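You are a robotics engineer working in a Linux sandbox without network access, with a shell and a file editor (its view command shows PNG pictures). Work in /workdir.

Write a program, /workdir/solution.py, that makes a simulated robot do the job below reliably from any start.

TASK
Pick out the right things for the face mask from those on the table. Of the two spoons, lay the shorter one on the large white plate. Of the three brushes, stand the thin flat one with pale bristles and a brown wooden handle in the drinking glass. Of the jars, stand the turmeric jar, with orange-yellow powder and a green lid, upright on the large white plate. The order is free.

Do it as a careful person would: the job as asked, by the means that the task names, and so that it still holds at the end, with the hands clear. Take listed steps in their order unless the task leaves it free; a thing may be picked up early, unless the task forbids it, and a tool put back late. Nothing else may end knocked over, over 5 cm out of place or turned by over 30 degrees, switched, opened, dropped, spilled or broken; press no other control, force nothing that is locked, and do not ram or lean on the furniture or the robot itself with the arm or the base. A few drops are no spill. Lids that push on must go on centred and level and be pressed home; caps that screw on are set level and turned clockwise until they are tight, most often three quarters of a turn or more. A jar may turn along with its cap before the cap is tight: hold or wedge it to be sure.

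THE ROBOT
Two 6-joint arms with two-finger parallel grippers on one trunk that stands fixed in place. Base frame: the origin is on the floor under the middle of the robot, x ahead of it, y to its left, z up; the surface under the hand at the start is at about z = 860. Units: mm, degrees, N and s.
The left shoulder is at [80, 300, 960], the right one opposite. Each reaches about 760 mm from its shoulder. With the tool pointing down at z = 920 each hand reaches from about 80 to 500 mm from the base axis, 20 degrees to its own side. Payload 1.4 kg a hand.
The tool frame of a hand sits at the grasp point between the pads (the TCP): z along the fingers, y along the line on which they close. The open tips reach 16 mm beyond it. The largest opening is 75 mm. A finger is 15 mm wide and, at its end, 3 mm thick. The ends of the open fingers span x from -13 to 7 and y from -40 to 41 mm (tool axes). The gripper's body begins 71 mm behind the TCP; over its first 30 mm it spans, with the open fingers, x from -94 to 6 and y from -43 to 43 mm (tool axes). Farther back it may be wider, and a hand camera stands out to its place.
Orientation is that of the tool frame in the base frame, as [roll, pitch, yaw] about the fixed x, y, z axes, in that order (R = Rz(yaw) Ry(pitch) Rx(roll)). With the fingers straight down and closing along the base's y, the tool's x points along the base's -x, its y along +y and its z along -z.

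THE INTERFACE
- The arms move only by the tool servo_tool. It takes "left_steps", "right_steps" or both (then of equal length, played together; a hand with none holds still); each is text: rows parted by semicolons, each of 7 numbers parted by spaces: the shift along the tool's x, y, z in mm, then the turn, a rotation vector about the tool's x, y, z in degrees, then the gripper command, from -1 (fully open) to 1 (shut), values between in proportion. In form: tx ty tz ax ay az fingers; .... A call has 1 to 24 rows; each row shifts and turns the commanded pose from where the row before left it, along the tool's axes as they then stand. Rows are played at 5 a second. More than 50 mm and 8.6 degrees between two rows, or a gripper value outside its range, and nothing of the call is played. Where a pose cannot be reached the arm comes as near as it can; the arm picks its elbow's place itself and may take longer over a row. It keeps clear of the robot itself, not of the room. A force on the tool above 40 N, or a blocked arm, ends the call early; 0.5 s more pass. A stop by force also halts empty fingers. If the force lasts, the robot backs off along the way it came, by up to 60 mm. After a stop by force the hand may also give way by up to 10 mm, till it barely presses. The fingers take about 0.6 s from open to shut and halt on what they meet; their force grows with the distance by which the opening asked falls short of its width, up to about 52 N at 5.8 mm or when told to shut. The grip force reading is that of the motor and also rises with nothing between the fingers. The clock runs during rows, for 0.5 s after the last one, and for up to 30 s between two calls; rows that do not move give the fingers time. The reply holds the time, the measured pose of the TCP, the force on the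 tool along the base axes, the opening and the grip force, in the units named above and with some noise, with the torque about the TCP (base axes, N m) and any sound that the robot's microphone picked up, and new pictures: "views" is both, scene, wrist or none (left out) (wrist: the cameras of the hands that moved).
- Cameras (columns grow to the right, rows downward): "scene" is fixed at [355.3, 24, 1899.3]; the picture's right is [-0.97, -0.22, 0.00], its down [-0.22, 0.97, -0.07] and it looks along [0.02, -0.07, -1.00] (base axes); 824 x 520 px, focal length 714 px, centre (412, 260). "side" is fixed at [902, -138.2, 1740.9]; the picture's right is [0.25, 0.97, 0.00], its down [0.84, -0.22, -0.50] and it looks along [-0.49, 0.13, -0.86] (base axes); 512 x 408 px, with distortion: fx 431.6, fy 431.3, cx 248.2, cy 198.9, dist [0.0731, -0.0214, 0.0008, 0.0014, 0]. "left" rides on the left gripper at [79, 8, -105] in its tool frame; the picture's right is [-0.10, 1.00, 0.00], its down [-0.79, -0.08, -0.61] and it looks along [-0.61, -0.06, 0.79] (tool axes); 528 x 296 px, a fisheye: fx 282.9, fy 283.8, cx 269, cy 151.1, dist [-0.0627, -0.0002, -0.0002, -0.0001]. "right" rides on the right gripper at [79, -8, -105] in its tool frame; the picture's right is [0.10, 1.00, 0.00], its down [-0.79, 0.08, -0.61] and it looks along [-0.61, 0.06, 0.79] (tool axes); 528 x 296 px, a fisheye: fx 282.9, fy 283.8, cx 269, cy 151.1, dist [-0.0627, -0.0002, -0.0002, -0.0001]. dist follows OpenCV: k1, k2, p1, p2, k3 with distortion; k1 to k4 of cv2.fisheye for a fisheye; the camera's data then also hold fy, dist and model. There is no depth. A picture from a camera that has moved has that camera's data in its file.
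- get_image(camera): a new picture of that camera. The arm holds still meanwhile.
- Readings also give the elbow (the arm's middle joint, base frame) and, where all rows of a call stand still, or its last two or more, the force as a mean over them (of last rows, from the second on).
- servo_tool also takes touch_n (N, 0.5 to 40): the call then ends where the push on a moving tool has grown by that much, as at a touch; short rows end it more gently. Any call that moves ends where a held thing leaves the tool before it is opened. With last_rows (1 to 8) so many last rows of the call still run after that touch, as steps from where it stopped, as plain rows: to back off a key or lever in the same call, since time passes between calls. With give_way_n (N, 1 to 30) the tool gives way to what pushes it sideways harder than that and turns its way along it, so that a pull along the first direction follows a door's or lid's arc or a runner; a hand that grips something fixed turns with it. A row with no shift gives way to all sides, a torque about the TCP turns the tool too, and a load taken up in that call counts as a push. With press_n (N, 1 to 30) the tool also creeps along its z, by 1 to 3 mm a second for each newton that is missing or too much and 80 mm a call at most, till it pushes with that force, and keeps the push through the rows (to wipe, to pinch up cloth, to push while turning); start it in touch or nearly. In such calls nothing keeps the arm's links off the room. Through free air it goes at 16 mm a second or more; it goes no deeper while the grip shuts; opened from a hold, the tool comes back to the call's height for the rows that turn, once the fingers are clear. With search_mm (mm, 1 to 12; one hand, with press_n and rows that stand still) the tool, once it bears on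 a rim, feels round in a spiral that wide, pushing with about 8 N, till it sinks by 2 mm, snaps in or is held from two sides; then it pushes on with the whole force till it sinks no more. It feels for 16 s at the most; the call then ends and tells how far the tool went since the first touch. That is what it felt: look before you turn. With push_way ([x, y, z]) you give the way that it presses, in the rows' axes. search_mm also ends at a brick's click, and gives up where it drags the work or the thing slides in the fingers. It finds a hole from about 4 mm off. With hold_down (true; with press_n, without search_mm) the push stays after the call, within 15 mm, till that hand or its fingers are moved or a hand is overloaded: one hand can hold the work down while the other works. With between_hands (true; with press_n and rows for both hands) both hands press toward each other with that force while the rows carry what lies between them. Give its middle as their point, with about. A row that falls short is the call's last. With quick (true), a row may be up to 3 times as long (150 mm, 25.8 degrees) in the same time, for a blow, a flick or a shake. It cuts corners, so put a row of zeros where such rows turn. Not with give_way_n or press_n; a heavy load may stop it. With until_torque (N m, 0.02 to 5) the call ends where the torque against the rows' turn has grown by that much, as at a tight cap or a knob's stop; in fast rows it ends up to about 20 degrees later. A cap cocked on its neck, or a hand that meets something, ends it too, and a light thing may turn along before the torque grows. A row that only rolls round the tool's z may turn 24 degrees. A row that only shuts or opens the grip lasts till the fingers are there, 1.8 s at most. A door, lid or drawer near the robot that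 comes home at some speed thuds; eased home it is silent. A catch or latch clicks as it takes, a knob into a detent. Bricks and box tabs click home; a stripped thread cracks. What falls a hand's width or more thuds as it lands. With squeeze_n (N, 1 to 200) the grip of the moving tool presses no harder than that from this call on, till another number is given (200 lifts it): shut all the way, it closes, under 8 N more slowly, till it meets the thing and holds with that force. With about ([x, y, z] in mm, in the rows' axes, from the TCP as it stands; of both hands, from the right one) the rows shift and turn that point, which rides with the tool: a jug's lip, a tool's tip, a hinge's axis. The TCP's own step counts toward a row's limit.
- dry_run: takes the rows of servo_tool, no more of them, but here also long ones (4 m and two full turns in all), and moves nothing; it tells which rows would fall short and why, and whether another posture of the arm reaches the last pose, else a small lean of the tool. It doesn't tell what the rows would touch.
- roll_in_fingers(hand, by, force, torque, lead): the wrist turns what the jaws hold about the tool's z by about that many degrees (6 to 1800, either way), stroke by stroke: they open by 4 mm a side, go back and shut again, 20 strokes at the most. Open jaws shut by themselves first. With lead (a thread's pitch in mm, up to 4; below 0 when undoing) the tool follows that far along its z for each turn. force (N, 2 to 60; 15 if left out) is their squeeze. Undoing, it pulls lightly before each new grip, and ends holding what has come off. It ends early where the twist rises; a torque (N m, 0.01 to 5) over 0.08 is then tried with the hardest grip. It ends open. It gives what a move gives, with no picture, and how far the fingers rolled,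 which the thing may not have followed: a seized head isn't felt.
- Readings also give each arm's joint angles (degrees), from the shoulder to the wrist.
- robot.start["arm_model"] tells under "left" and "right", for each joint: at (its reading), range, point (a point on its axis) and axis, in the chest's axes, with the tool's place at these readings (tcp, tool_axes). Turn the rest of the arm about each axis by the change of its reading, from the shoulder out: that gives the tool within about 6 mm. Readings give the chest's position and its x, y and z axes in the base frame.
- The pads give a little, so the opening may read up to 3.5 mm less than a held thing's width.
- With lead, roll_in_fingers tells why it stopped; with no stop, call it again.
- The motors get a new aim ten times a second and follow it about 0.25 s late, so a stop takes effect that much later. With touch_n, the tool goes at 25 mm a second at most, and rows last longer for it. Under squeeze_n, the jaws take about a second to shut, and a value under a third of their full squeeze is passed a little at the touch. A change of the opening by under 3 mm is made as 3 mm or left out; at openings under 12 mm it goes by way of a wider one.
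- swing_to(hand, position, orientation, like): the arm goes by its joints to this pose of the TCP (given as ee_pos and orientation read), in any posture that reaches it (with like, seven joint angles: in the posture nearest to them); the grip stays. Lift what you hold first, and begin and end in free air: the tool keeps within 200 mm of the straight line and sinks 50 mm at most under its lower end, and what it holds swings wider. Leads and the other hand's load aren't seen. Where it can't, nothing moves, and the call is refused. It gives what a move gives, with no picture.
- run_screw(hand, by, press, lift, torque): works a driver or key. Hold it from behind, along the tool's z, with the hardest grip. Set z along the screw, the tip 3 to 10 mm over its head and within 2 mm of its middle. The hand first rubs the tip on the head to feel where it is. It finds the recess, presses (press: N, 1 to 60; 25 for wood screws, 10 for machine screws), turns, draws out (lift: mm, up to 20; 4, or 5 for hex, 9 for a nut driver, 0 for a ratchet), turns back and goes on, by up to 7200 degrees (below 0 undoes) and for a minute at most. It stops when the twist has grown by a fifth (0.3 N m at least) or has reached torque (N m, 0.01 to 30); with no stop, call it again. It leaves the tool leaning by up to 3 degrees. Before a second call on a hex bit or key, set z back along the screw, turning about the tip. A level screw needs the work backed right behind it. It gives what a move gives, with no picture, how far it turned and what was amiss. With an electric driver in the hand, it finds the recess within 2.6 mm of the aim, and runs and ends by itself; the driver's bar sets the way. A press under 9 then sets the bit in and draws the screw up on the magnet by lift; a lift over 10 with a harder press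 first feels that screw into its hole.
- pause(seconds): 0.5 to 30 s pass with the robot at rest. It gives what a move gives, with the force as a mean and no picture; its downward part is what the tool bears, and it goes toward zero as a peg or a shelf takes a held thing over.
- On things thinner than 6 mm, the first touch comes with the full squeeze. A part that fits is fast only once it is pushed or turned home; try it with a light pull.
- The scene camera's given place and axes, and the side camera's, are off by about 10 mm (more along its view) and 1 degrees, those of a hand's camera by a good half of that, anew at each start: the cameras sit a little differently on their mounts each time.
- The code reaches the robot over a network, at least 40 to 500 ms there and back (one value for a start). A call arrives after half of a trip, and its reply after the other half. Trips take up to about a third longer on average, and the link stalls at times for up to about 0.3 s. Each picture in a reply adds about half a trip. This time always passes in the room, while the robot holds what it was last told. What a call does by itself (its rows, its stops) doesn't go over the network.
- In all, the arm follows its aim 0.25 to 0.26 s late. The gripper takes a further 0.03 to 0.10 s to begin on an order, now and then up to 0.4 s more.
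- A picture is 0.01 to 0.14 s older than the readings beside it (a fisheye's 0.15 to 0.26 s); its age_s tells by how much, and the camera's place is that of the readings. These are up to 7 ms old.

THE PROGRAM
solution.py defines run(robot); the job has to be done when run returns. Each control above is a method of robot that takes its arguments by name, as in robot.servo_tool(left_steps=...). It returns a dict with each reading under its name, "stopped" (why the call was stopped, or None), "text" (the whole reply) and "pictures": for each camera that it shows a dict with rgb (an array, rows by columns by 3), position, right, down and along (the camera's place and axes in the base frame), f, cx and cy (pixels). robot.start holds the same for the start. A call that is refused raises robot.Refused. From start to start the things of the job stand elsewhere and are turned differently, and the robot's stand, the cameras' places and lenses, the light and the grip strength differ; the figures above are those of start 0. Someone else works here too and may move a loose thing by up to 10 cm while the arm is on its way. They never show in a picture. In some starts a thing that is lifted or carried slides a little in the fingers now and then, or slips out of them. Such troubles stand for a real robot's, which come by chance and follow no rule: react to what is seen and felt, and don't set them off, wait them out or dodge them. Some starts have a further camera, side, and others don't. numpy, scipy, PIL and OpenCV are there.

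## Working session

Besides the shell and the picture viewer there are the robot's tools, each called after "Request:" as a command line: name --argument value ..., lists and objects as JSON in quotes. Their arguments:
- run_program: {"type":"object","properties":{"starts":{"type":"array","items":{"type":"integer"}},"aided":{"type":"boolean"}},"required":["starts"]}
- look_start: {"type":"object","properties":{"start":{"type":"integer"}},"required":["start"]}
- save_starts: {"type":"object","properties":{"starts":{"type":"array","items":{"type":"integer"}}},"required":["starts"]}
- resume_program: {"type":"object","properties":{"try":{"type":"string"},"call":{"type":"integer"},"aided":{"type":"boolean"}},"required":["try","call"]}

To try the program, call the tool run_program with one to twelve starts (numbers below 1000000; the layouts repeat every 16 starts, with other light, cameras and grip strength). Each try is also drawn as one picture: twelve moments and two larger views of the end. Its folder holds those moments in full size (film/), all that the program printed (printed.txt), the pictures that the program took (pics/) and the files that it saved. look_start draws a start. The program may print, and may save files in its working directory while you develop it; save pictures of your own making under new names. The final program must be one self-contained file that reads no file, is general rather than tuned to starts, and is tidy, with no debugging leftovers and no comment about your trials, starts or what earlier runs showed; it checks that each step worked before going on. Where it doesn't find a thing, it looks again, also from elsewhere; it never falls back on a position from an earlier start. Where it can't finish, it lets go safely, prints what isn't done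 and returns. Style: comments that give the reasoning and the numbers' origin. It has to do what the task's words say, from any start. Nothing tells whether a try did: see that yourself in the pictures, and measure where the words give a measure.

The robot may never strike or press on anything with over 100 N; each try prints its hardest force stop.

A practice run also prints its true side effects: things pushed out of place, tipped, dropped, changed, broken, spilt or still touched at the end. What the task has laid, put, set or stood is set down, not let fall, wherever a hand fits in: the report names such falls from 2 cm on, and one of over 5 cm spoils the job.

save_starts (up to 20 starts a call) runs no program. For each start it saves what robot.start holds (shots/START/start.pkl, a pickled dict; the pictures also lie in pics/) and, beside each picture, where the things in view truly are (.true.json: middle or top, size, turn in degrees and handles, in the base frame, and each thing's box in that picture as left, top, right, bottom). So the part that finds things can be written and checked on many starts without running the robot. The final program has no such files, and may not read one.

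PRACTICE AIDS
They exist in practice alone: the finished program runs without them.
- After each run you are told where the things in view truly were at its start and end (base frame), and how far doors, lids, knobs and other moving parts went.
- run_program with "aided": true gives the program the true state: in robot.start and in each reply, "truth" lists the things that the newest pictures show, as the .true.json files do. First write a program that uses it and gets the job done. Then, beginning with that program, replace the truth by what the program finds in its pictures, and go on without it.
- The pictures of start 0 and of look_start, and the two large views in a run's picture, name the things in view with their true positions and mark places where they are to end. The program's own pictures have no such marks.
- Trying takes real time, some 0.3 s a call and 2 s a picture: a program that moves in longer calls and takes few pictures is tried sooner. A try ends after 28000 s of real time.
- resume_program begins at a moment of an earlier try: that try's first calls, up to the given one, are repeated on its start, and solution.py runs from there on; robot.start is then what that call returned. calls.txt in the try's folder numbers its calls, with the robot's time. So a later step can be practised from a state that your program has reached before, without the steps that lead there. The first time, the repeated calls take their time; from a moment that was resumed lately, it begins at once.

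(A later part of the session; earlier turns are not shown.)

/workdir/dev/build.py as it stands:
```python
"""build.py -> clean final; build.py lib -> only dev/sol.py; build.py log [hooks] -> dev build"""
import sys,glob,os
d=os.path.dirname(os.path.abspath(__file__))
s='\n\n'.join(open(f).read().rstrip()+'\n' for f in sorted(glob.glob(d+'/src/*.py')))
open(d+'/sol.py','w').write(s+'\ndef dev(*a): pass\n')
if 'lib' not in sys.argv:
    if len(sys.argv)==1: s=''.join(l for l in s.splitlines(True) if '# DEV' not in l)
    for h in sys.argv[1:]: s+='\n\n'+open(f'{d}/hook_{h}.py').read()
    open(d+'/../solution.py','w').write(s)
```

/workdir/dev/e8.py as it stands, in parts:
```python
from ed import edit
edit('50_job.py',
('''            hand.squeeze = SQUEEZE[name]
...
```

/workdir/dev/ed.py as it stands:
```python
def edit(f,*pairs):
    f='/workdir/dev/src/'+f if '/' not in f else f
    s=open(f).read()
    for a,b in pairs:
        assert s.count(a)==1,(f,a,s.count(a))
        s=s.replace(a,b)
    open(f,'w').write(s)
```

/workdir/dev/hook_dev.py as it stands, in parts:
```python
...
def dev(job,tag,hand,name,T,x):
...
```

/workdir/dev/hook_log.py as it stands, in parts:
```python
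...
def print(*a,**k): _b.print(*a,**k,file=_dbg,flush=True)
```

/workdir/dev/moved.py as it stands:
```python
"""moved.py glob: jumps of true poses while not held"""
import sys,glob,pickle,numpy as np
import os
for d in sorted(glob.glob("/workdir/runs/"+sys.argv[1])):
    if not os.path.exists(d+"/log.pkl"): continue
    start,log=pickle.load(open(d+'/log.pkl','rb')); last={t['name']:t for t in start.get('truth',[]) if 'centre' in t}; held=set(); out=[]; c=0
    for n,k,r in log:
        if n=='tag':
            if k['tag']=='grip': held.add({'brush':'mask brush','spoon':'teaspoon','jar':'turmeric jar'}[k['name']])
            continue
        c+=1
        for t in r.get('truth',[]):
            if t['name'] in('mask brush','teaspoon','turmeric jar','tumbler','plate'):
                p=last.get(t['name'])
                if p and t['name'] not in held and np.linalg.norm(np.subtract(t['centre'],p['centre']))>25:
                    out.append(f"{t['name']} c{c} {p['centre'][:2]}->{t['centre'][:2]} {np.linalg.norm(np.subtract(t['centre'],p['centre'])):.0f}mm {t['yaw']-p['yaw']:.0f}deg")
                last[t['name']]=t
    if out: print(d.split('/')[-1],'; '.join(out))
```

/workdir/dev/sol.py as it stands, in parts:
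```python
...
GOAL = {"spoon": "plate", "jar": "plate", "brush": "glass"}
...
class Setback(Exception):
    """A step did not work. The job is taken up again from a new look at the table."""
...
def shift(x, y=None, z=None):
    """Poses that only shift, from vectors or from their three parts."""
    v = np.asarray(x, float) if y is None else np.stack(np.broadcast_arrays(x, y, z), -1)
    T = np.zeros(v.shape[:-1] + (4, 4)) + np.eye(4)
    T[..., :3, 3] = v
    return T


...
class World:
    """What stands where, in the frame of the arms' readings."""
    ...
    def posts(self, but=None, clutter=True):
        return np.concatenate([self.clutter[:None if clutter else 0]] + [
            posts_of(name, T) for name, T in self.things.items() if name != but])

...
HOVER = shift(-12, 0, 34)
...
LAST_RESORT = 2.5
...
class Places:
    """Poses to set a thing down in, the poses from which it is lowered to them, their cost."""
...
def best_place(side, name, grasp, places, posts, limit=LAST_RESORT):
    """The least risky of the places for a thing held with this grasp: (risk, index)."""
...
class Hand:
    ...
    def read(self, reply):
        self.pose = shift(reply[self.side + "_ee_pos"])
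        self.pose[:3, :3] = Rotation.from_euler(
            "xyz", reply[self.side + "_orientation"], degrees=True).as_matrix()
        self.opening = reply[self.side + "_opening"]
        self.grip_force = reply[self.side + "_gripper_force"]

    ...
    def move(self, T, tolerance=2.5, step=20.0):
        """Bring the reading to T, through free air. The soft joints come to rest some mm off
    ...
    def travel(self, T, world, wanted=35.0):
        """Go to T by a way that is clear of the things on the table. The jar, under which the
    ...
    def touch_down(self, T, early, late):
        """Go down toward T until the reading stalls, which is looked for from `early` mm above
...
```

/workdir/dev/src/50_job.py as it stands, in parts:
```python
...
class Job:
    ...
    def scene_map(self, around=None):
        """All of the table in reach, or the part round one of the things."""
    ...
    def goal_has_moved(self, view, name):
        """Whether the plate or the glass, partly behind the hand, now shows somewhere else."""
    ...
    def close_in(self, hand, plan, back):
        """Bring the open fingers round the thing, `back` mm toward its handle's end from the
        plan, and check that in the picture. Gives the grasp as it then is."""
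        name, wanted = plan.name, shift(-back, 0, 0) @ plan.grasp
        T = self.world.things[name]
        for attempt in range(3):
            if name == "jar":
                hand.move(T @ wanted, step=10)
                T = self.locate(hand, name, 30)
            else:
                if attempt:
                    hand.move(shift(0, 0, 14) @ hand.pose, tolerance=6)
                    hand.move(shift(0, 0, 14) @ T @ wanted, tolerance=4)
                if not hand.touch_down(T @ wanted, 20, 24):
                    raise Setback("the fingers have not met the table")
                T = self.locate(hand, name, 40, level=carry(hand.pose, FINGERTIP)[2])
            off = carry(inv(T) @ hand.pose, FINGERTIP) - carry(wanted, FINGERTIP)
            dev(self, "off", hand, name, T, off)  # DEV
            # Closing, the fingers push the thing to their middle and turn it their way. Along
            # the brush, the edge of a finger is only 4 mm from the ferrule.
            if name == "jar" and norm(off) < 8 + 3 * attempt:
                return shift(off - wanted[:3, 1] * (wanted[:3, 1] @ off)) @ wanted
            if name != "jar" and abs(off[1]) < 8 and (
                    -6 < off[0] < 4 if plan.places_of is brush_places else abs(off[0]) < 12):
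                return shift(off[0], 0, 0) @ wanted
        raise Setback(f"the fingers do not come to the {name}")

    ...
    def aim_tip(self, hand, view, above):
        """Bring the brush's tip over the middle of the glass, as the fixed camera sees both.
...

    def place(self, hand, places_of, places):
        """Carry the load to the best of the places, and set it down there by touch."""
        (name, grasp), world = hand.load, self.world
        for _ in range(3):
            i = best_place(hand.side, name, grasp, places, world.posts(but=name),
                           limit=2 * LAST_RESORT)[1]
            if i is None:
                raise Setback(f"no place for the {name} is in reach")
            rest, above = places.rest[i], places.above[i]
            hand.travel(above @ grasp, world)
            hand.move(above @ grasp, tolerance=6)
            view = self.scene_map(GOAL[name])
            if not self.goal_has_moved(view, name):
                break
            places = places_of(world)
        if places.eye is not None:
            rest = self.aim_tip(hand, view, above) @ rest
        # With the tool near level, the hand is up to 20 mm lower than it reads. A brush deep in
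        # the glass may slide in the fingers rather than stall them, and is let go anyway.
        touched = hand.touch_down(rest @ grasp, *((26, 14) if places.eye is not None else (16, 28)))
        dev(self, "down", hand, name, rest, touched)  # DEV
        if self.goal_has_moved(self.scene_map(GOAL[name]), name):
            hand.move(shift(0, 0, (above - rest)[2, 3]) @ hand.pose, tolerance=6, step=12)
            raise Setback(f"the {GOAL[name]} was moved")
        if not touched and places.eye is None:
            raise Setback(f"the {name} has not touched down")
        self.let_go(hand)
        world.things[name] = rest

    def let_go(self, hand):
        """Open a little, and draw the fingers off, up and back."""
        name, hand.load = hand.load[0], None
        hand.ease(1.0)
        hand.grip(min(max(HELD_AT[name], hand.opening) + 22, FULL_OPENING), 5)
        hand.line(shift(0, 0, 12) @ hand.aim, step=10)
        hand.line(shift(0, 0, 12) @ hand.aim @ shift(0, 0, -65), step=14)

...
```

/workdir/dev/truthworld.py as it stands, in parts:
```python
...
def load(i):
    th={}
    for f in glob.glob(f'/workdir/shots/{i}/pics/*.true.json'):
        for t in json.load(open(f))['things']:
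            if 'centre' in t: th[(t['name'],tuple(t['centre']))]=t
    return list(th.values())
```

```bash
cd /workdir/dev; cat > /tmp/e2.py <<'E'
import sys,re; sys.path.insert(0,'/workdir/dev')
p='/workdir/dev/src/50_job.py'; s=open(p).read()
a=s.index("    def place(self"); b=s.index("    def let_go(self")
s=s[:a]+'''    def place(self, hand, places_of, places):
        """Carry the load to the best of the places, and set it down there by touch. Someone
        may move the plate or the glass, so that is checked above it and before letting go."""
        (name, grasp), world = hand.load, self.world
        for _ in range(4):
            i = best_place(hand.side, name, grasp, places, world.posts(but=name),
                           limit=2 * LAST_RESORT)[1]
            if i is None:
                raise Setback(f"no place for the {name} is in reach")
            rest, above, in_glass = places.rest[i], places.above[i], places.eye is not None
            hand.travel(above @ grasp, world)
            hand.move(above @ grasp, tolerance=6)
            view = self.scene_map(GOAL[name])
            if not self.goal_has_moved(view, name):
                if in_glass:
                    rest = self.aim_tip(hand, view, above) @ rest
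                # With the tool near level, the hand is up to 20 mm lower than it reads.
                touched = hand.touch_down(rest @ grasp, *((26, 14) if in_glass else (16, 28)))
                dev(self, "down", hand, name, rest, touched)  # DEV
                if not self.goal_has_moved(self.scene_map(GOAL[name]), name):
                    break
                hand.move(shift(0, 0, (above - rest)[2, 3]) @ hand.pose, tolerance=6, step=12)
            places = places_of(world)
        else:
            raise Setback(f"the {GOAL[name]} does not stay in its place")
        # Deep in the glass, the brush may slide in the fingers rather than stall them.
        if not touched and not in_glass:
            raise Setback(f"the {name} has not touched down")
        self.let_go(hand)
        world.things[name] = rest

'''+s[b:]
open(p,'w').write(s)
from ed import edit
edit('50_job.py',
("""                if attempt:
                    places = Places(origin[None], (HOVER @ origin)[None], np.zeros(1))
                    places_of = lambda world: places
""","""                if attempt:
                    places_of = lambda world: Places(origin[None], (HOVER @ origin)[None], np.zeros(1))
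            places = places_of(self.world)
"""))
E
python3 /tmp/e2.py; cat hook_dev.py; cat hook_topple.py | head -30; cat verdict.py
```

```text
# ---- development hook: trace
_NM={'brush':'mask brush','spoon':'teaspoon','jar':'turmeric jar','glass':'tumbler','plate':'plate'}
import time as _time
def dev(job,tag,hand,name,T,x):
    n=len(REC.log); t=REC.truth.get(_NM.get(name)); calls=sum(e[0]!='tag' for e in REC.log)
    now=next((e[2]['t'] for e in REC.log[::-1] if e[0]!='tag' and 't' in e[2]),0)
    REC.log.append(('tag',{'tag':tag,'name':name,'side':hand and hand.side,'pose':hand and hand.pose.copy(),'opening':hand and hand.opening,'T':T,'x':x if tag not in('plan','setback','trouble') else str(x),'world':_copy.deepcopy(vars(job.world)),'offset':job.world.offset.copy(),'load':hand and hand.load,'call':calls},{}))
    s=f'{calls:3d} t{now:.0f} {tag} {name or ""}'
    tr=f" TRUE {np.array(t['centre'])} y{t['yaw']:.0f} t{t['tilt']}" if t else ''
    if tag in('locate','goal'): s+=f' q{x:.2f} '+('None' if T is None else f'{T[:3,3]} y{yaw_of(T):.0f} d{(T-job.world.things[name])[:3,3]}')+tr
    elif tag=='off': s+=f' {x}'
    elif tag=='grip': s+=f' {x} F{hand.grip_force} offset {job.world.offset[:2]}'
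    elif tag=='tip': s+=f' q{x:.2f} {T}'+tr
    elif tag=='down': s+=f' {x} rest {T[:3,3]} y{yaw_of(T):.0f} miss {(hand.pose-T@hand.load[1])[:3,3]} op {hand.opening}'+tr
    elif tag=='survey': s+=' '.join(k[0]+('D' if k in GOAL and job.world.done(k) else '')+str(v[:2,3].round()) for k,v in job.world.things.items())
    elif tag=='plan': s+=' NONE' if x is None else f' {x.side} cost {x.cost:.2f} lean {np.degrees(np.arcsin(-x.grasp[2,0])):.0f} '+('direct' if x.places_of is GOAL_PLACES[name] else 'STAGED')
    else: s+=f' {str(x)[:110]}'+(f' at {hand.pose[:3,3]} op {hand.opening}' if hand else '')
    print(s)
import copy as _copy
# ---- development hook: lay the jar on its side first, then do only the jar
_do=Job.do
def _topple(self):
    for hand in self.hands.values():
        self.rise(hand,120); self.park(hand)
    self.survey(); w=self.world; rng=np.random.default_rng(int(abs(w.eye).sum()*100))
    a,b=w.things['jar'][:2,3],w.things['plate'][:2,3]; posts=w.posts(but='jar')
    for _ in range(300):
        p=a+rng.uniform(0.2,1)*(b-a)+rng.normal(0,25,2); on=norm(p-b)<50; h=rng.uniform(0,360)
        L=shift(*p,TABLE+6*on)@turn(2,h)@ON_SIDE
        if w.table_under(carry(L,BALLS['jar'][:,:3])).min()<60 or gap_to_posts(L[None],BALLS['jar'],posts)[0]<3 or not(on or norm(p-b)>120): continue
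        tilt,spin=grid([50.,65,80],np.arange(0,360,10.))
        rest=shift(*L[:2,3],TABLE+6*on+31*np.sin(np.radians(tilt)))@turn(2,h)@turn(1,tilt)@turn(2,spin)
        pl=Places(rest,HOVER@rest,(90-tilt)/300); old=GOAL_PLACES['jar']; GOAL_PLACES['jar']=lambda w:pl
        plan=direct_plan(w,'jar',BASE); GOAL_PLACES['jar']=old
        if plan and plan.cost<0.6: break
    print('TOPPLE at',p,'heading',h,'on plate',on)
    try: self.transfer(plan)
    except Setback as e: print('topple setback',e); self.recover(self.hands[plan.side])
    self.park(self.hands[plan.side]); self.attempts.update(spoon=99,brush=99)
    _do(self)
Job.do=_topple
"""verdict.py glob : margins at the end, from the truth (aided runs), and events"""
from sol import *; import pickle,sys,glob,re
for d in sorted(glob.glob('/workdir/runs/'+sys.argv[1])):
    start,log=pickle.load(open(d+'/log.pkl','rb')); tr={}
    for r in [start]+[e[2] for e in log]:
        for t in r.get('truth',[]):
            if 'centre' in t: tr[t['name']]=t
    s=d.split('/')[-1]
    if tr:
        P,J,S,B,G=[np.array(tr[n]['centre'],float) for n in('plate','turmeric jar','teaspoon','mask brush','tumbler')]
        T=shift(S)@turn(2,tr['teaspoon']['yaw'])
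        s+=f" jar r{norm((J-P)[:2]):.0f} t{tr['turmeric jar']['tilt']} spoon r{norm((carry(T,SPOON_OUTLINE)-P)[:,:2]).max():.0f} z{S[2]:.0f} t{tr['teaspoon']['tilt']} gap{gap_to_spoon(J[None],T)[0]-31:.0f} brush r{norm((B-G)[:2]):.0f} z{B[2]:.0f}"
    print(s)
    for l in open(d+'/dbg.txt'):
        if re.search(r'setback|trouble|slid|NONE|Not done|\[call',l): print('     ',l.rstrip()[:150])
```

```bash
cd /workdir/dev; python3 - <<'E'
import pickle
modes={1:'spoon',2:'jar',3:'brush',4:'glass',5:'plate',8:'back spoon',9:'back jar',10:'back brush'}
d={}
for s,m in modes.items():
    st=pickle.load(open(f'/workdir/shots/{s}/start.pkl','rb')); d[round(float(st['pictures']['scene']['position'][0]),1)]=m
print(d)
open('hook_blind.py','w').write('''# ---- development hook: the fixed camera misses a thing, or setting down fails twice
_MODES=%r
_note=World.note; _state={'n':0}
def _mode(w): return _MODES[round(float(w.eye[0]),1)]
def _blind(self,view,name):
    if name==_mode(self) and not view.camera.fisheye and not _state.get('picked'+name): return False
    return _note(self,view,name)
World.note=_blind
_place=Job.place
def _pl(self,hand,places_of,places):
    _state['picked'+hand.load[0]]=True
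    if _mode(self.world)=='back '+hand.load[0] and _state['n']<2:
        _state['n']+=1
        i=best_place(hand.side,*hand.load,places,self.world.posts(but=hand.load[0]),limit=5)[1]
        hand.travel(places.above[i]@hand.load[1],self.world)
        raise Setback('forced')
    return _place(self,hand,places_of,places)
Job.place=_pl
'''%d)
E
python3 build.py log dev blind
```

```text
{473.9: 'spoon', 218.2: 'jar', 334.5: 'brush', 479.7: 'glass', 383.2: 'plate', 516.7: 'back spoon', 611.3: 'back jar', 390.3: 'back brush'}
```

Request:
run_program --starts '[1,2,3,4,5,8,9,10]' --aided true

```text
start 1: the program ran to its end; ended at 350 s after 177 calls; force stops 0; side effects: none; picture: runs/021_start1/film.png
truly, at the start (base frame, mm): mask brush middle [491.0, -67.0, 864.0], turned 178.0 degrees; tumbler middle [581.0, 17.0, 906.0], turned 58.0 degrees; turmeric jar middle [450.0, 63.0, 906.0], turned -117.0 degrees; plate middle [743.0, 246.0, 871.0], turned -103.0 degrees; teaspoon middle [441.0, 211.0, 867.0], turned -40.0 degrees; lid middle [450.0, 63.0, 949.0], turned -117.0 degrees; makeup brush middle [620.0, -200.0, 876.0], turned 0.0 degrees; small glass bowl middle [740.0, 450.0, 884.0], turned -90.0 degrees; kitchen scale middle [780.0, -410.0, 869.0], turned -94.0 degrees
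truly, at the end (base frame, mm): mask brush middle [598.0, 29.0, 937.0], turned 29.0 degrees; tumbler middle [581.0, 17.0, 906.0], turned 58.0 degrees; turmeric jar middle [689.0, 242.0, 912.0], turned -67.0 degrees; plate middle [743.0, 246.0, 871.0], turned -103.0 degrees; teaspoon middle [751.0, 204.0, 874.0], turned 45.0 degrees
truly, parts that move: kitchen scale tare button slides from 0 (shut) to 2 (open) mm: -0 at the start, -0 to -0 on the way, -0 at the end

start 2: the program ran to its end; ended at 347 s after 199 calls; force stops 0; side effects: none; picture: runs/021_start2/film.png
truly, at the start (base frame, mm): mask brush middle [495.0, -198.0, 864.0], turned 150.0 degrees; tumbler middle [658.0, -217.0, 906.0], turned 84.0 degrees; turmeric jar middle [419.0, -41.0, 906.0], turned 173.0 degrees; plate middle [669.0, 58.0, 871.0], turned 134.0 degrees; teaspoon middle [435.0, 230.0, 867.0], turned -82.0 degrees; makeup brush middle [620.0, -300.0, 876.0], turned 0.0 degrees; lid middle [419.0, -41.0, 949.0], turned 173.0 degrees; small glass bowl middle [740.0, 350.0, 884.0], turned -90.0 degrees; kitchen scale tare button middle [690.0, -559.0, 879.0], slid to -0.0 (shut 0.0, open 2.0); green clay jar middle [800.0, -150.0, 906.0], turned -90.0 degrees; lid middle [800.0, -150.0, 949.0], turned -90.0 degrees; kitchen scale middle [780.0, -510.0, 869.0], turned -94.0 degrees; tea strainer middle [730.0, 550.0, 884.0], turned 75.0 degrees
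truly, at the end (base frame, mm): mask brush middle [677.0, -223.0, 937.0], turned -18.0 degrees; tumbler middle [658.0, -217.0, 906.0], turned 84.0 degrees; turmeric jar middle [648.0, 75.0, 912.0], turned -179.0 degrees; plate middle [669.0, 58.0, 871.0], turned 134.0 degrees; teaspoon middle [691.0, 35.0, 873.0], turned 39.0 degrees
truly, parts that move: kitchen scale tare button slides from 0 (shut) to 2 (open) mm: -0 at the start, -0 to -0 on the way, -0 at the end

start 3: the program ran to its end; ended at 314 s after 185 calls; force stops 0; side effects: none; picture: runs/021_start3/film.png
truly, at the start (base frame, mm): mask brush middle [517.0, -275.0, 864.0], turned -172.0 degrees; tumbler middle [619.0, -178.0, 906.0], turned -117.0 degrees; turmeric jar middle [463.0, -180.0, 906.0], turned -169.0 degrees; plate middle [688.0, 103.0, 871.0], turned 5.0 degrees; teaspoon middle [473.0, 76.0, 867.0], turned 111.0 degrees; small glass bowl middle [740.0, 300.0, 884.0], turned -90.0 degrees; kitchen scale tare button middle [690.0, -609.0, 879.0], slid to -0.0 (shut 0.0, open 2.0); makeup brush middle [620.0, -350.0, 876.0], turned 0.0 degrees; lid middle [463.0, -180.0, 949.0], turned -169.0 degrees; tea strainer middle [730.0, 500.0, 884.0], turned 75.0 degrees
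truly, at the end (base frame, mm): mask brush middle [639.0, -175.0, 937.0], turned 10.0 degrees; tumbler middle [619.0, -178.0, 906.0], turned -116.0 degrees; turmeric jar middle [667.0, 140.0, 912.0], turned -138.0 degrees; plate middle [688.0, 103.0, 871.0], turned 5.0 degrees; teaspoon middle [711.0, 76.0, 873.0], turned -151.0 degrees; makeup brush middle [620.0, -350.0, 876.0], turned 0.0 degrees
truly, parts that move: kitchen scale tare button slides from 0 (shut) to 2 (open) mm: -0 at the start, -0 to -0 on the way, -0 at the end

start 4: the program ran to its end; ended at 403 s after 187 calls; force stops 0; side effects: none; picture: runs/021_start4/film.png
truly, at the start (base frame, mm): mask brush middle [458.0, -227.0, 864.0], turned 129.0 degrees; tumbler middle [621.0, -109.0, 906.0], turned 6.0 degrees; turmeric jar middle [445.0, -41.0, 906.0], turned -167.0 degrees; plate middle [654.0, 83.0, 871.0], turned 81.0 degrees; teaspoon middle [418.0, 194.0, 867.0], turned -86.0 degrees; makeup brush middle [620.0, -350.0, 876.0], turned 0.0 degrees; lid middle [445.0, -41.0, 949.0], turned -167.0 degrees; small glass bowl middle [740.0, 300.0, 884.0], turned -90.0 degrees; tea strainer middle [730.0, 500.0, 884.0], turned 75.0 degrees; green clay jar middle [800.0, -200.0, 906.0], turned -90.0 degrees; lid middle [800.0, -200.0, 949.0], turned -90.0 degrees; kitchen scale tare button middle [690.0, -609.0, 879.0], slid to -0.0 (shut 0.0, open 2.0)
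truly, at the end (base frame, mm): mask brush middle [640.0, -100.0, 938.0], turned 40.0 degrees; tumbler middle [621.0, -109.0, 906.0], turned 6.0 degrees; turmeric jar middle [623.0, 98.0, 912.0], turned -157.0 degrees; plate middle [654.0, 83.0, 871.0], turned 81.0 degrees; teaspoon middle [682.0, 61.0, 873.0], turned 48.0 degrees
truly, parts that move: kitchen scale tare button slides from 0 (shut) to 2 (open) mm: -0 at the start, -0 to -0 on the way, -0 at the end

start 5: the program ran to its end; ended at 379 s after 217 calls; force stops 0; side effects: none; picture: runs/021_start5/film.png
truly, at the start (base frame, mm): mask brush middle [409.0, -109.0, 864.0], turned 6.0 degrees; tumbler middle [509.0, -3.0, 906.0], turned -59.0 degrees; turmeric jar middle [374.0, -32.0, 906.0], turned 3.0 degrees; plate middle [584.0, 181.0, 871.0], turned 87.0 degrees; teaspoon middle [428.0, 289.0, 867.0], turned 99.0 degrees; makeup brush middle [520.0, -200.0, 876.0], turned 0.0 degrees; kitchen scale tare button middle [590.0, -459.0, 879.0], slid to -0.0 (shut 0.0, open 2.0); lid middle [374.0, -32.0, 949.0], turned 3.0 degrees; kitchen scale middle [680.0, -410.0, 869.0], turned -94.0 degrees; small glass bowl middle [640.0, 450.0, 884.0], turned -90.0 degrees; makeup brush middle [740.0, -230.0, 876.0], turned 0.0 degrees; green clay jar middle [700.0, -50.0, 906.0], turned -90.0 degrees; lid middle [700.0, -50.0, 949.0], turned -90.0 degrees
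truly, at the end (base frame, mm): mask brush middle [526.0, -15.0, 938.0], turned -45.0 degrees; tumbler middle [509.0, -3.0, 906.0], turned -59.0 degrees; turmeric jar middle [638.0, 150.0, 913.0], turned 33.0 degrees; plate middle [584.0, 181.0, 871.0], turned 87.0 degrees; teaspoon middle [567.0, 165.0, 873.0], turned -107.0 degrees; kitchen scale tare button middle [590.0, -459.0, 879.0], slid to -0.0 (shut 0.0, open 2.0); small glass bowl middle [640.0, 450.0, 884.0], turned -90.0 degrees; tea strainer middle [630.0, 650.0, 884.0], turned 75.0 degrees; makeup brush middle [520.0, -200.0, 876.0], turned 0.0 degrees
truly, parts that move: kitchen scale tare button slides from 0 (shut) to 2 (open) mm: -0 at the start, -0 to -0 on the way, -0 at the end

start 8: the program ran to its end; ended at 391 s after 212 calls; force stops 0; side effects: none; picture: runs/021_start8/film.png
truly, at the start (base frame, mm): mask brush middle [511.0, -111.0, 864.0], turned 79.0 degrees; tumbler middle [684.0, -123.0, 906.0], turned 75.0 degrees; turmeric jar middle [482.0, 54.0, 906.0], turned 152.0 degrees; plate middle [676.0, 151.0, 871.0], turned -9.0 degrees; teaspoon middle [455.0, 251.0, 867.0], turned 93.0 degrees; makeup brush middle [620.0, -250.0, 876.0], turned 0.0 degrees; lid middle [482.0, 54.0, 949.0], turned 152.0 degrees; small glass bowl middle [740.0, 400.0, 884.0], turned -90.0 degrees; kitchen scale tare button middle [690.0, -509.0, 879.0], slid to -0.0 (shut 0.0, open 2.0); kitchen scale middle [780.0, -460.0, 869.0], turned -94.0 degrees; green clay jar middle [800.0, -100.0, 906.0], turned -90.0 degrees
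truly, at the end (base frame, mm): mask brush middle [695.0, -140.0, 937.0], turned -55.0 degrees; tumbler middle [684.0, -123.0, 906.0], turned 75.0 degrees; turmeric jar middle [649.0, 155.0, 912.0], turned 172.0 degrees; plate middle [676.0, 151.0, 871.0], turned -9.0 degrees; teaspoon middle [713.0, 149.0, 873.0], turned -97.0 degrees
truly, parts that move: kitchen scale tare button slides from 0 (shut) to 2 (open) mm: -0 at the start, -0 to -0 on the way, -0 at the end

start 9: the program ran to its end; ended at 268 s after 180 calls; force stops 0; side effects: none; picture: runs/021_start9/film.png
truly, at the start (base frame, mm): mask brush middle [449.0, -232.0, 864.0], turned -83.0 degrees; tumbler middle [669.0, -104.0, 906.0], turned -34.0 degrees; turmeric jar middle [514.0, -84.0, 906.0], turned 157.0 degrees; plate middle [720.0, 99.0, 871.0], turned -13.0 degrees; teaspoon middle [462.0, 135.0, 867.0], turned -61.0 degrees; makeup brush middle [620.0, -300.0, 876.0], turned 0.0 degrees; lid middle [514.0, -84.0, 949.0], turned 157.0 degrees; small glass bowl middle [740.0, 350.0, 884.0], turned -90.0 degrees; kitchen scale tare button middle [690.0, -559.0, 879.0], slid to -0.0 (shut 0.0, open 2.0); green clay jar middle [800.0, -150.0, 906.0], turned -90.0 degrees; lid middle [800.0, -150.0, 949.0], turned -90.0 degrees; kitchen scale middle [780.0, -510.0, 869.0], turned -94.0 degrees; tea strainer middle [730.0, 550.0, 884.0], turned 75.0 degrees
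truly, at the end (base frame, mm): mask brush middle [684.0, -117.0, 937.0], turned -37.0 degrees; tumbler middle [669.0, -104.0, 906.0], turned -33.0 degrees; turmeric jar middle [691.0, 138.0, 912.0], turned 173.0 degrees; plate middle [720.0, 99.0, 871.0], turned -13.0 degrees; teaspoon middle [725.0, 92.0, 873.0], turned 30.0 degrees
truly, parts that move: kitchen scale tare button slides from 0 (shut) to 2 (open) mm: -0 at the start, -0 to -0 on the way, -0 at the end

start 10: the program ran to its end; ended at 282 s after 173 calls; force stops 0; side effects: none; picture: runs/021_start10/film.png
truly, at the start (base frame, mm): mask brush middle [459.0, -315.0, 864.0], turned 49.0 degrees; tumbler middle [588.0, -220.0, 906.0], turned 114.0 degrees; turmeric jar middle [440.0, -102.0, 906.0], turned 87.0 degrees; plate middle [651.0, -4.0, 871.0], turned 8.0 degrees; teaspoon middle [432.0, 97.0, 867.0], turned 121.0 degrees; small glass bowl middle [740.0, 200.0, 884.0], turned -90.0 degrees; tea strainer middle [730.0, 400.0, 884.0], turned 75.0 degrees; makeup brush middle [620.0, -450.0, 876.0], turned 0.0 degrees; lid middle [440.0, -102.0, 949.0], turned 87.0 degrees; sponge middle [730.0, 570.0, 876.0]
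truly, at the end (base frame, mm): mask brush middle [599.0, -202.0, 938.0], turned 50.0 degrees; tumbler middle [588.0, -220.0, 906.0], turned 114.0 degrees; turmeric jar middle [602.0, 4.0, 912.0], turned 44.0 degrees; plate middle [651.0, -4.0, 871.0], turned 8.0 degrees; teaspoon middle [674.0, -21.0, 873.0], turned 81.0 degrees; makeup brush middle [620.0, -450.0, 876.0], turned 0.0 degrees
```

```bash
cd /workdir/dev; python3 verdict.py '021_*'; for s in 1 2 3 4 5; do echo == $s; grep -E "note|survey" ../runs/021_start$s/dbg.txt | head -12 | cut -c1-120 | grep -vE "^   note (plate|glass|jar|spoon|brush) \[(1\.0|0\.9)" ; done; grep -h " goal " ../runs/021_*/dbg.txt | awk '{print $4,$5}' | sort | tr '\n' ' '
```

```text
021_start1 jar r54 t0 spoon r100 z874 t18 gap35 brush r21 z937
       96 t198 setback brush the brush is not where it was at [466.6 -73.  910.4] op 31.4
021_start10 jar r50 t0 spoon r87 z873 t18 gap33 brush r21 z938
        9 t20 setback spoon the spoon is not where it was at [412.9 107.4 912.1] op 38.0
      111 t188 trouble brush forced at [ 594.3 -205.9 1075. ] op 5.9
      112 t189 trouble brush forced at [ 595.4 -206.1 1069.7] op 5.9
021_start2 jar r27 t0 spoon r77 z873 t0 gap22 brush r20 z937
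       29 t56 setback spoon stopped in row 5 (left hand): the held thing left the tool; the commanded pose is now the measured one at [435.1 228.4 908.1] op
       54 t106 setback spoon stopped in row 5 (left hand): the held thing left the tool; the commanded pose is now the measured one at [435.7 234.9 907.5] o
      142 t261 setback brush the brush is not where it was at [ 471.5 -190.8  918.3] op 32.4
021_start3 jar r43 t0 spoon r85 z873 t18 gap37 brush r20 z937
021_start4 jar r34 t0 spoon r79 z873 t0 gap33 brush r21 z938
       38 t92 setback spoon the spoon may have been moved at [413.  202.6 876. ] op 38.1
      177 t374 plan  NONE
      182 t388 plan  NONE
      Not done: stand the flat brush in the glass
021_start5 jar r62 t0 spoon r89 z873 t13 gap36 brush r21 z938
021_start8 jar r27 t0 spoon r81 z873 t5 gap28 brush r20 z937
       25 t53 trouble spoon forced at [682.4 166.3 924.4] op 5.0
       26 t55 trouble spoon forced at [685.3 165.7 922.4] op 5.0
021_start9 jar r49 t0 spoon r70 z873 t13 gap21 brush r20 z937
       66 t105 trouble jar forced at [663.8 142.8 955.7] op 60.5
       67 t106 trouble jar forced at [663.4 143.3 956.3] op 60.5
== 1
   note jar [0.77] [446.  48. 854.]
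   note jar [0.77] [446.  48. 854.]
   note spoon [-0.85] [ 296. -222.  860.]
   note spoon [0.17] [ 612. -179.  860.]
   note spoon [0.33] [444. 203. 860.]
== 2
   note jar [-0.56] [ 793. -152.  852.]
   note jar [1.11] [415. -36. 846.]
 12 t28 survey p[685.  64.] g[ 675. -214.] s[445. 238.] b[ 511. -196.] j[415. -36.]
== 3
   note jar [0.79] [ 469. -165.  857.]
   note jar [0.79] [ 469. -165.  857.]
  9 t21 survey p[696. 121.] g[ 626. -162.] j[ 469. -165.] s[479.  94.] b[ 532. -272.]
== 4
   note jar [0.89] [457. -53. 852.]
   note brush [0.84] [ 470. -243.  860.]
   note jar [0.89] [457. -53. 852.]
   note brush [0.84, 1.18] [ 470. -244.  860.]
   note glass [0.13] [ 416. -294.  860.]
   note glass [0.19] [521.  27. 860.]
   note glass [0.17] [496.  88. 860.]
   note glass [0.17] [341. 277. 860.]
== 5
   note jar [0.71] [363. -27. 857.]
   note jar [0.71] [363. -28. 857.]
   note plate [0.17] [ 514. -318.  860.]
   note plate [0.26] [ 348. -123.  860.]
   note plate [0.31] [585. 167. 860.]
   note plate [0.29] [592. 178. 860.]
glass q0.32 glass q0.49 glass q0.69 glass q0.69 glass q0.70 glass q0.71 glass q0.74 glass q0.75 glass q0.77 glass q0.77 glass q0.79 glass q0.80 glass q0.82 glass q0.83 glass q0.84 glass q0.87 glass q1.00 glass q1.00 glass q1.00 glass q1.00 glass q1.00 glass q1.00 glass q1.00 glass q1.00 glass q1.00 glass q1.00 plate q0.40 plate q0.43 plate q0.45 plate q0.47 plate q0.49 plate q0.49 plate q0.50 plate q0.50 plate q0.51 plate q0.52 plate q0.53 plate q0.54 plate q0.55 plate q0.56 plate q0.56 plate q0.58 plate q0.59 plate q0.60 plate q0.60 plate q0.62 plate q0.62 plate q0.62 plate q0.62 plate q0.63 plate q0.64 plate q0.65 plate q0.66 plate q0.67 plate q0.67 plate q0.67 plate q0.68 plate q0.68 plate q0.69 plate q0.91 plate q0.92 plate q0.97 plate q0.97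 
```

```bash
cd /workdir/dev; python3 moved.py '021_*'; for s in 1 4 5; do echo == $s; awk '/survey/{c++} c<2' ../runs/021_start$s/dbg.txt | grep -E "note (spoon|glass|plate)|survey" | cut -c1-100 | grep -E "$( [ $s = 1 ] && echo spoon || ([ $s = 4 ] && echo glass || echo plate))|survey"; done; grep -B4 -A1 "setback" ../runs/021_start1/dbg.txt ../runs/021_start10/dbg.txt -h | grep -v note | cut -c1-130; grep -B3 "setback brush" ../runs/021_start2/dbg.txt | cut -c1-130
```

```text
021_start1 mask brush c94 [491.0, -67.0]->[517.0, -110.0] 50mm -352deg
021_start10 teaspoon c8 [432.0, 97.0]->[491.0, 105.0] 60mm -5deg
021_start2 mask brush c139 [495.0, -198.0]->[468.0, -139.0] 65mm -8deg
== 1
   note spoon [-0.85] [ 296. -222.  860.]
   note spoon [0.17] [ 612. -179.  860.]
   note spoon [0.33] [444. 203. 860.]
   note spoon [0.98] [440. 206. 860.]
 18 t51 survey p[731. 225.] g[575.   2.] j[446.  48.] b[485. -82.] s[440. 206.]
   note spoon [0.96, 1.16] [741. 186. 860.]
== 4
   note glass [0.13] [ 416. -294.  860.]
   note glass [0.19] [521.  27. 860.]
   note glass [0.17] [496.  88. 860.]
   note glass [0.17] [341. 277. 860.]
   note glass [0.58] [625. -99. 860.]
 23 t67 survey p[668.  66.] j[457. -53.] s[432. 178.] b[ 470. -244.] g[625. -99.]
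   note glass [1.0] [ 626. -103.  860.]
== 5
   note plate [0.17] [ 514. -318.  860.]
   note plate [0.26] [ 348. -123.  860.]
   note plate [0.31] [585. 167. 860.]
   note plate [0.29] [592. 178. 860.]
   note plate [0.22] [ 753. -103.  860.]
   note plate [0.62] [595. 171. 860.]
 28 t73 survey g[495.  -3.] j[363. -28.] s[420. 282.] b[ 396. -105.] p[595. 171.]
   note plate [0.64] [598. 165. 860.]
 91 t185 survey p[735. 237.] g[578.  14.] jD[686. 240.] sD[744. 198.] b[489. -70.]
 91 t185 plan brush left cost 0.47 lean 35 STAGED
 93 t193 locate brush q0.97 [493.9 -73.  860. ] y178 d[ 5.  -2.8  0. ] TRUE [491. -67. 864.] y178 t0
 96 t198 locate brush q0.41 [ 514.5 -117.7  860. ] y-179 d[ 22. -45.   0.] TRUE [ 517. -110.  864.] y-174 t0
 96 t198 setback brush the brush is not where it was at [466.6 -73.  910.4] op 31.4
--
  5 t10 survey p[622. -19.] g[ 559. -227.] j[ 416. -114.] s[410.  86.] b[ 431. -324.]
  5 t10 plan spoon left cost 0.27 lean 25 direct
  7 t17 locate spoon q0.86 [428.8 102.7 860. ] y124 d[19.  16.9  0. ] TRUE [432.  97. 867.] y121 t0
  9 t20 locate spoon q-0.05 [385.6 109.6 860. ] y92 d[-43.3   7.1   0. ] TRUE [491. 105. 867.] y116 t5
  9 t20 setback spoon the spoon is not where it was at [412.9 107.4 912.1] op 38.0
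136 t249 plan brush right cost 0.17 lean 10 STAGED
138 t256 locate brush q0.87 [ 490.  -196.8  860. ] y152 d[-12.    8.2   0. ] TRUE [ 495. -198.  864.] y150 t0
142 t261 locate brush q0.62 [ 465.1 -146.6  860. ] y145 d[-26.3  50.4   0. ] TRUE [ 468. -139.  864.] y142 t0
142 t261 setback brush the brush is not where it was at [ 471.5 -190.8  918.3] op 32.4
```

```bash
cd /workdir/dev; python3 build.py log dev; ls ../runs/021_start1
```

```text
calls.txt
dbg.txt
film
film.png
log.pkl
pics
printed.txt
solution.py
```

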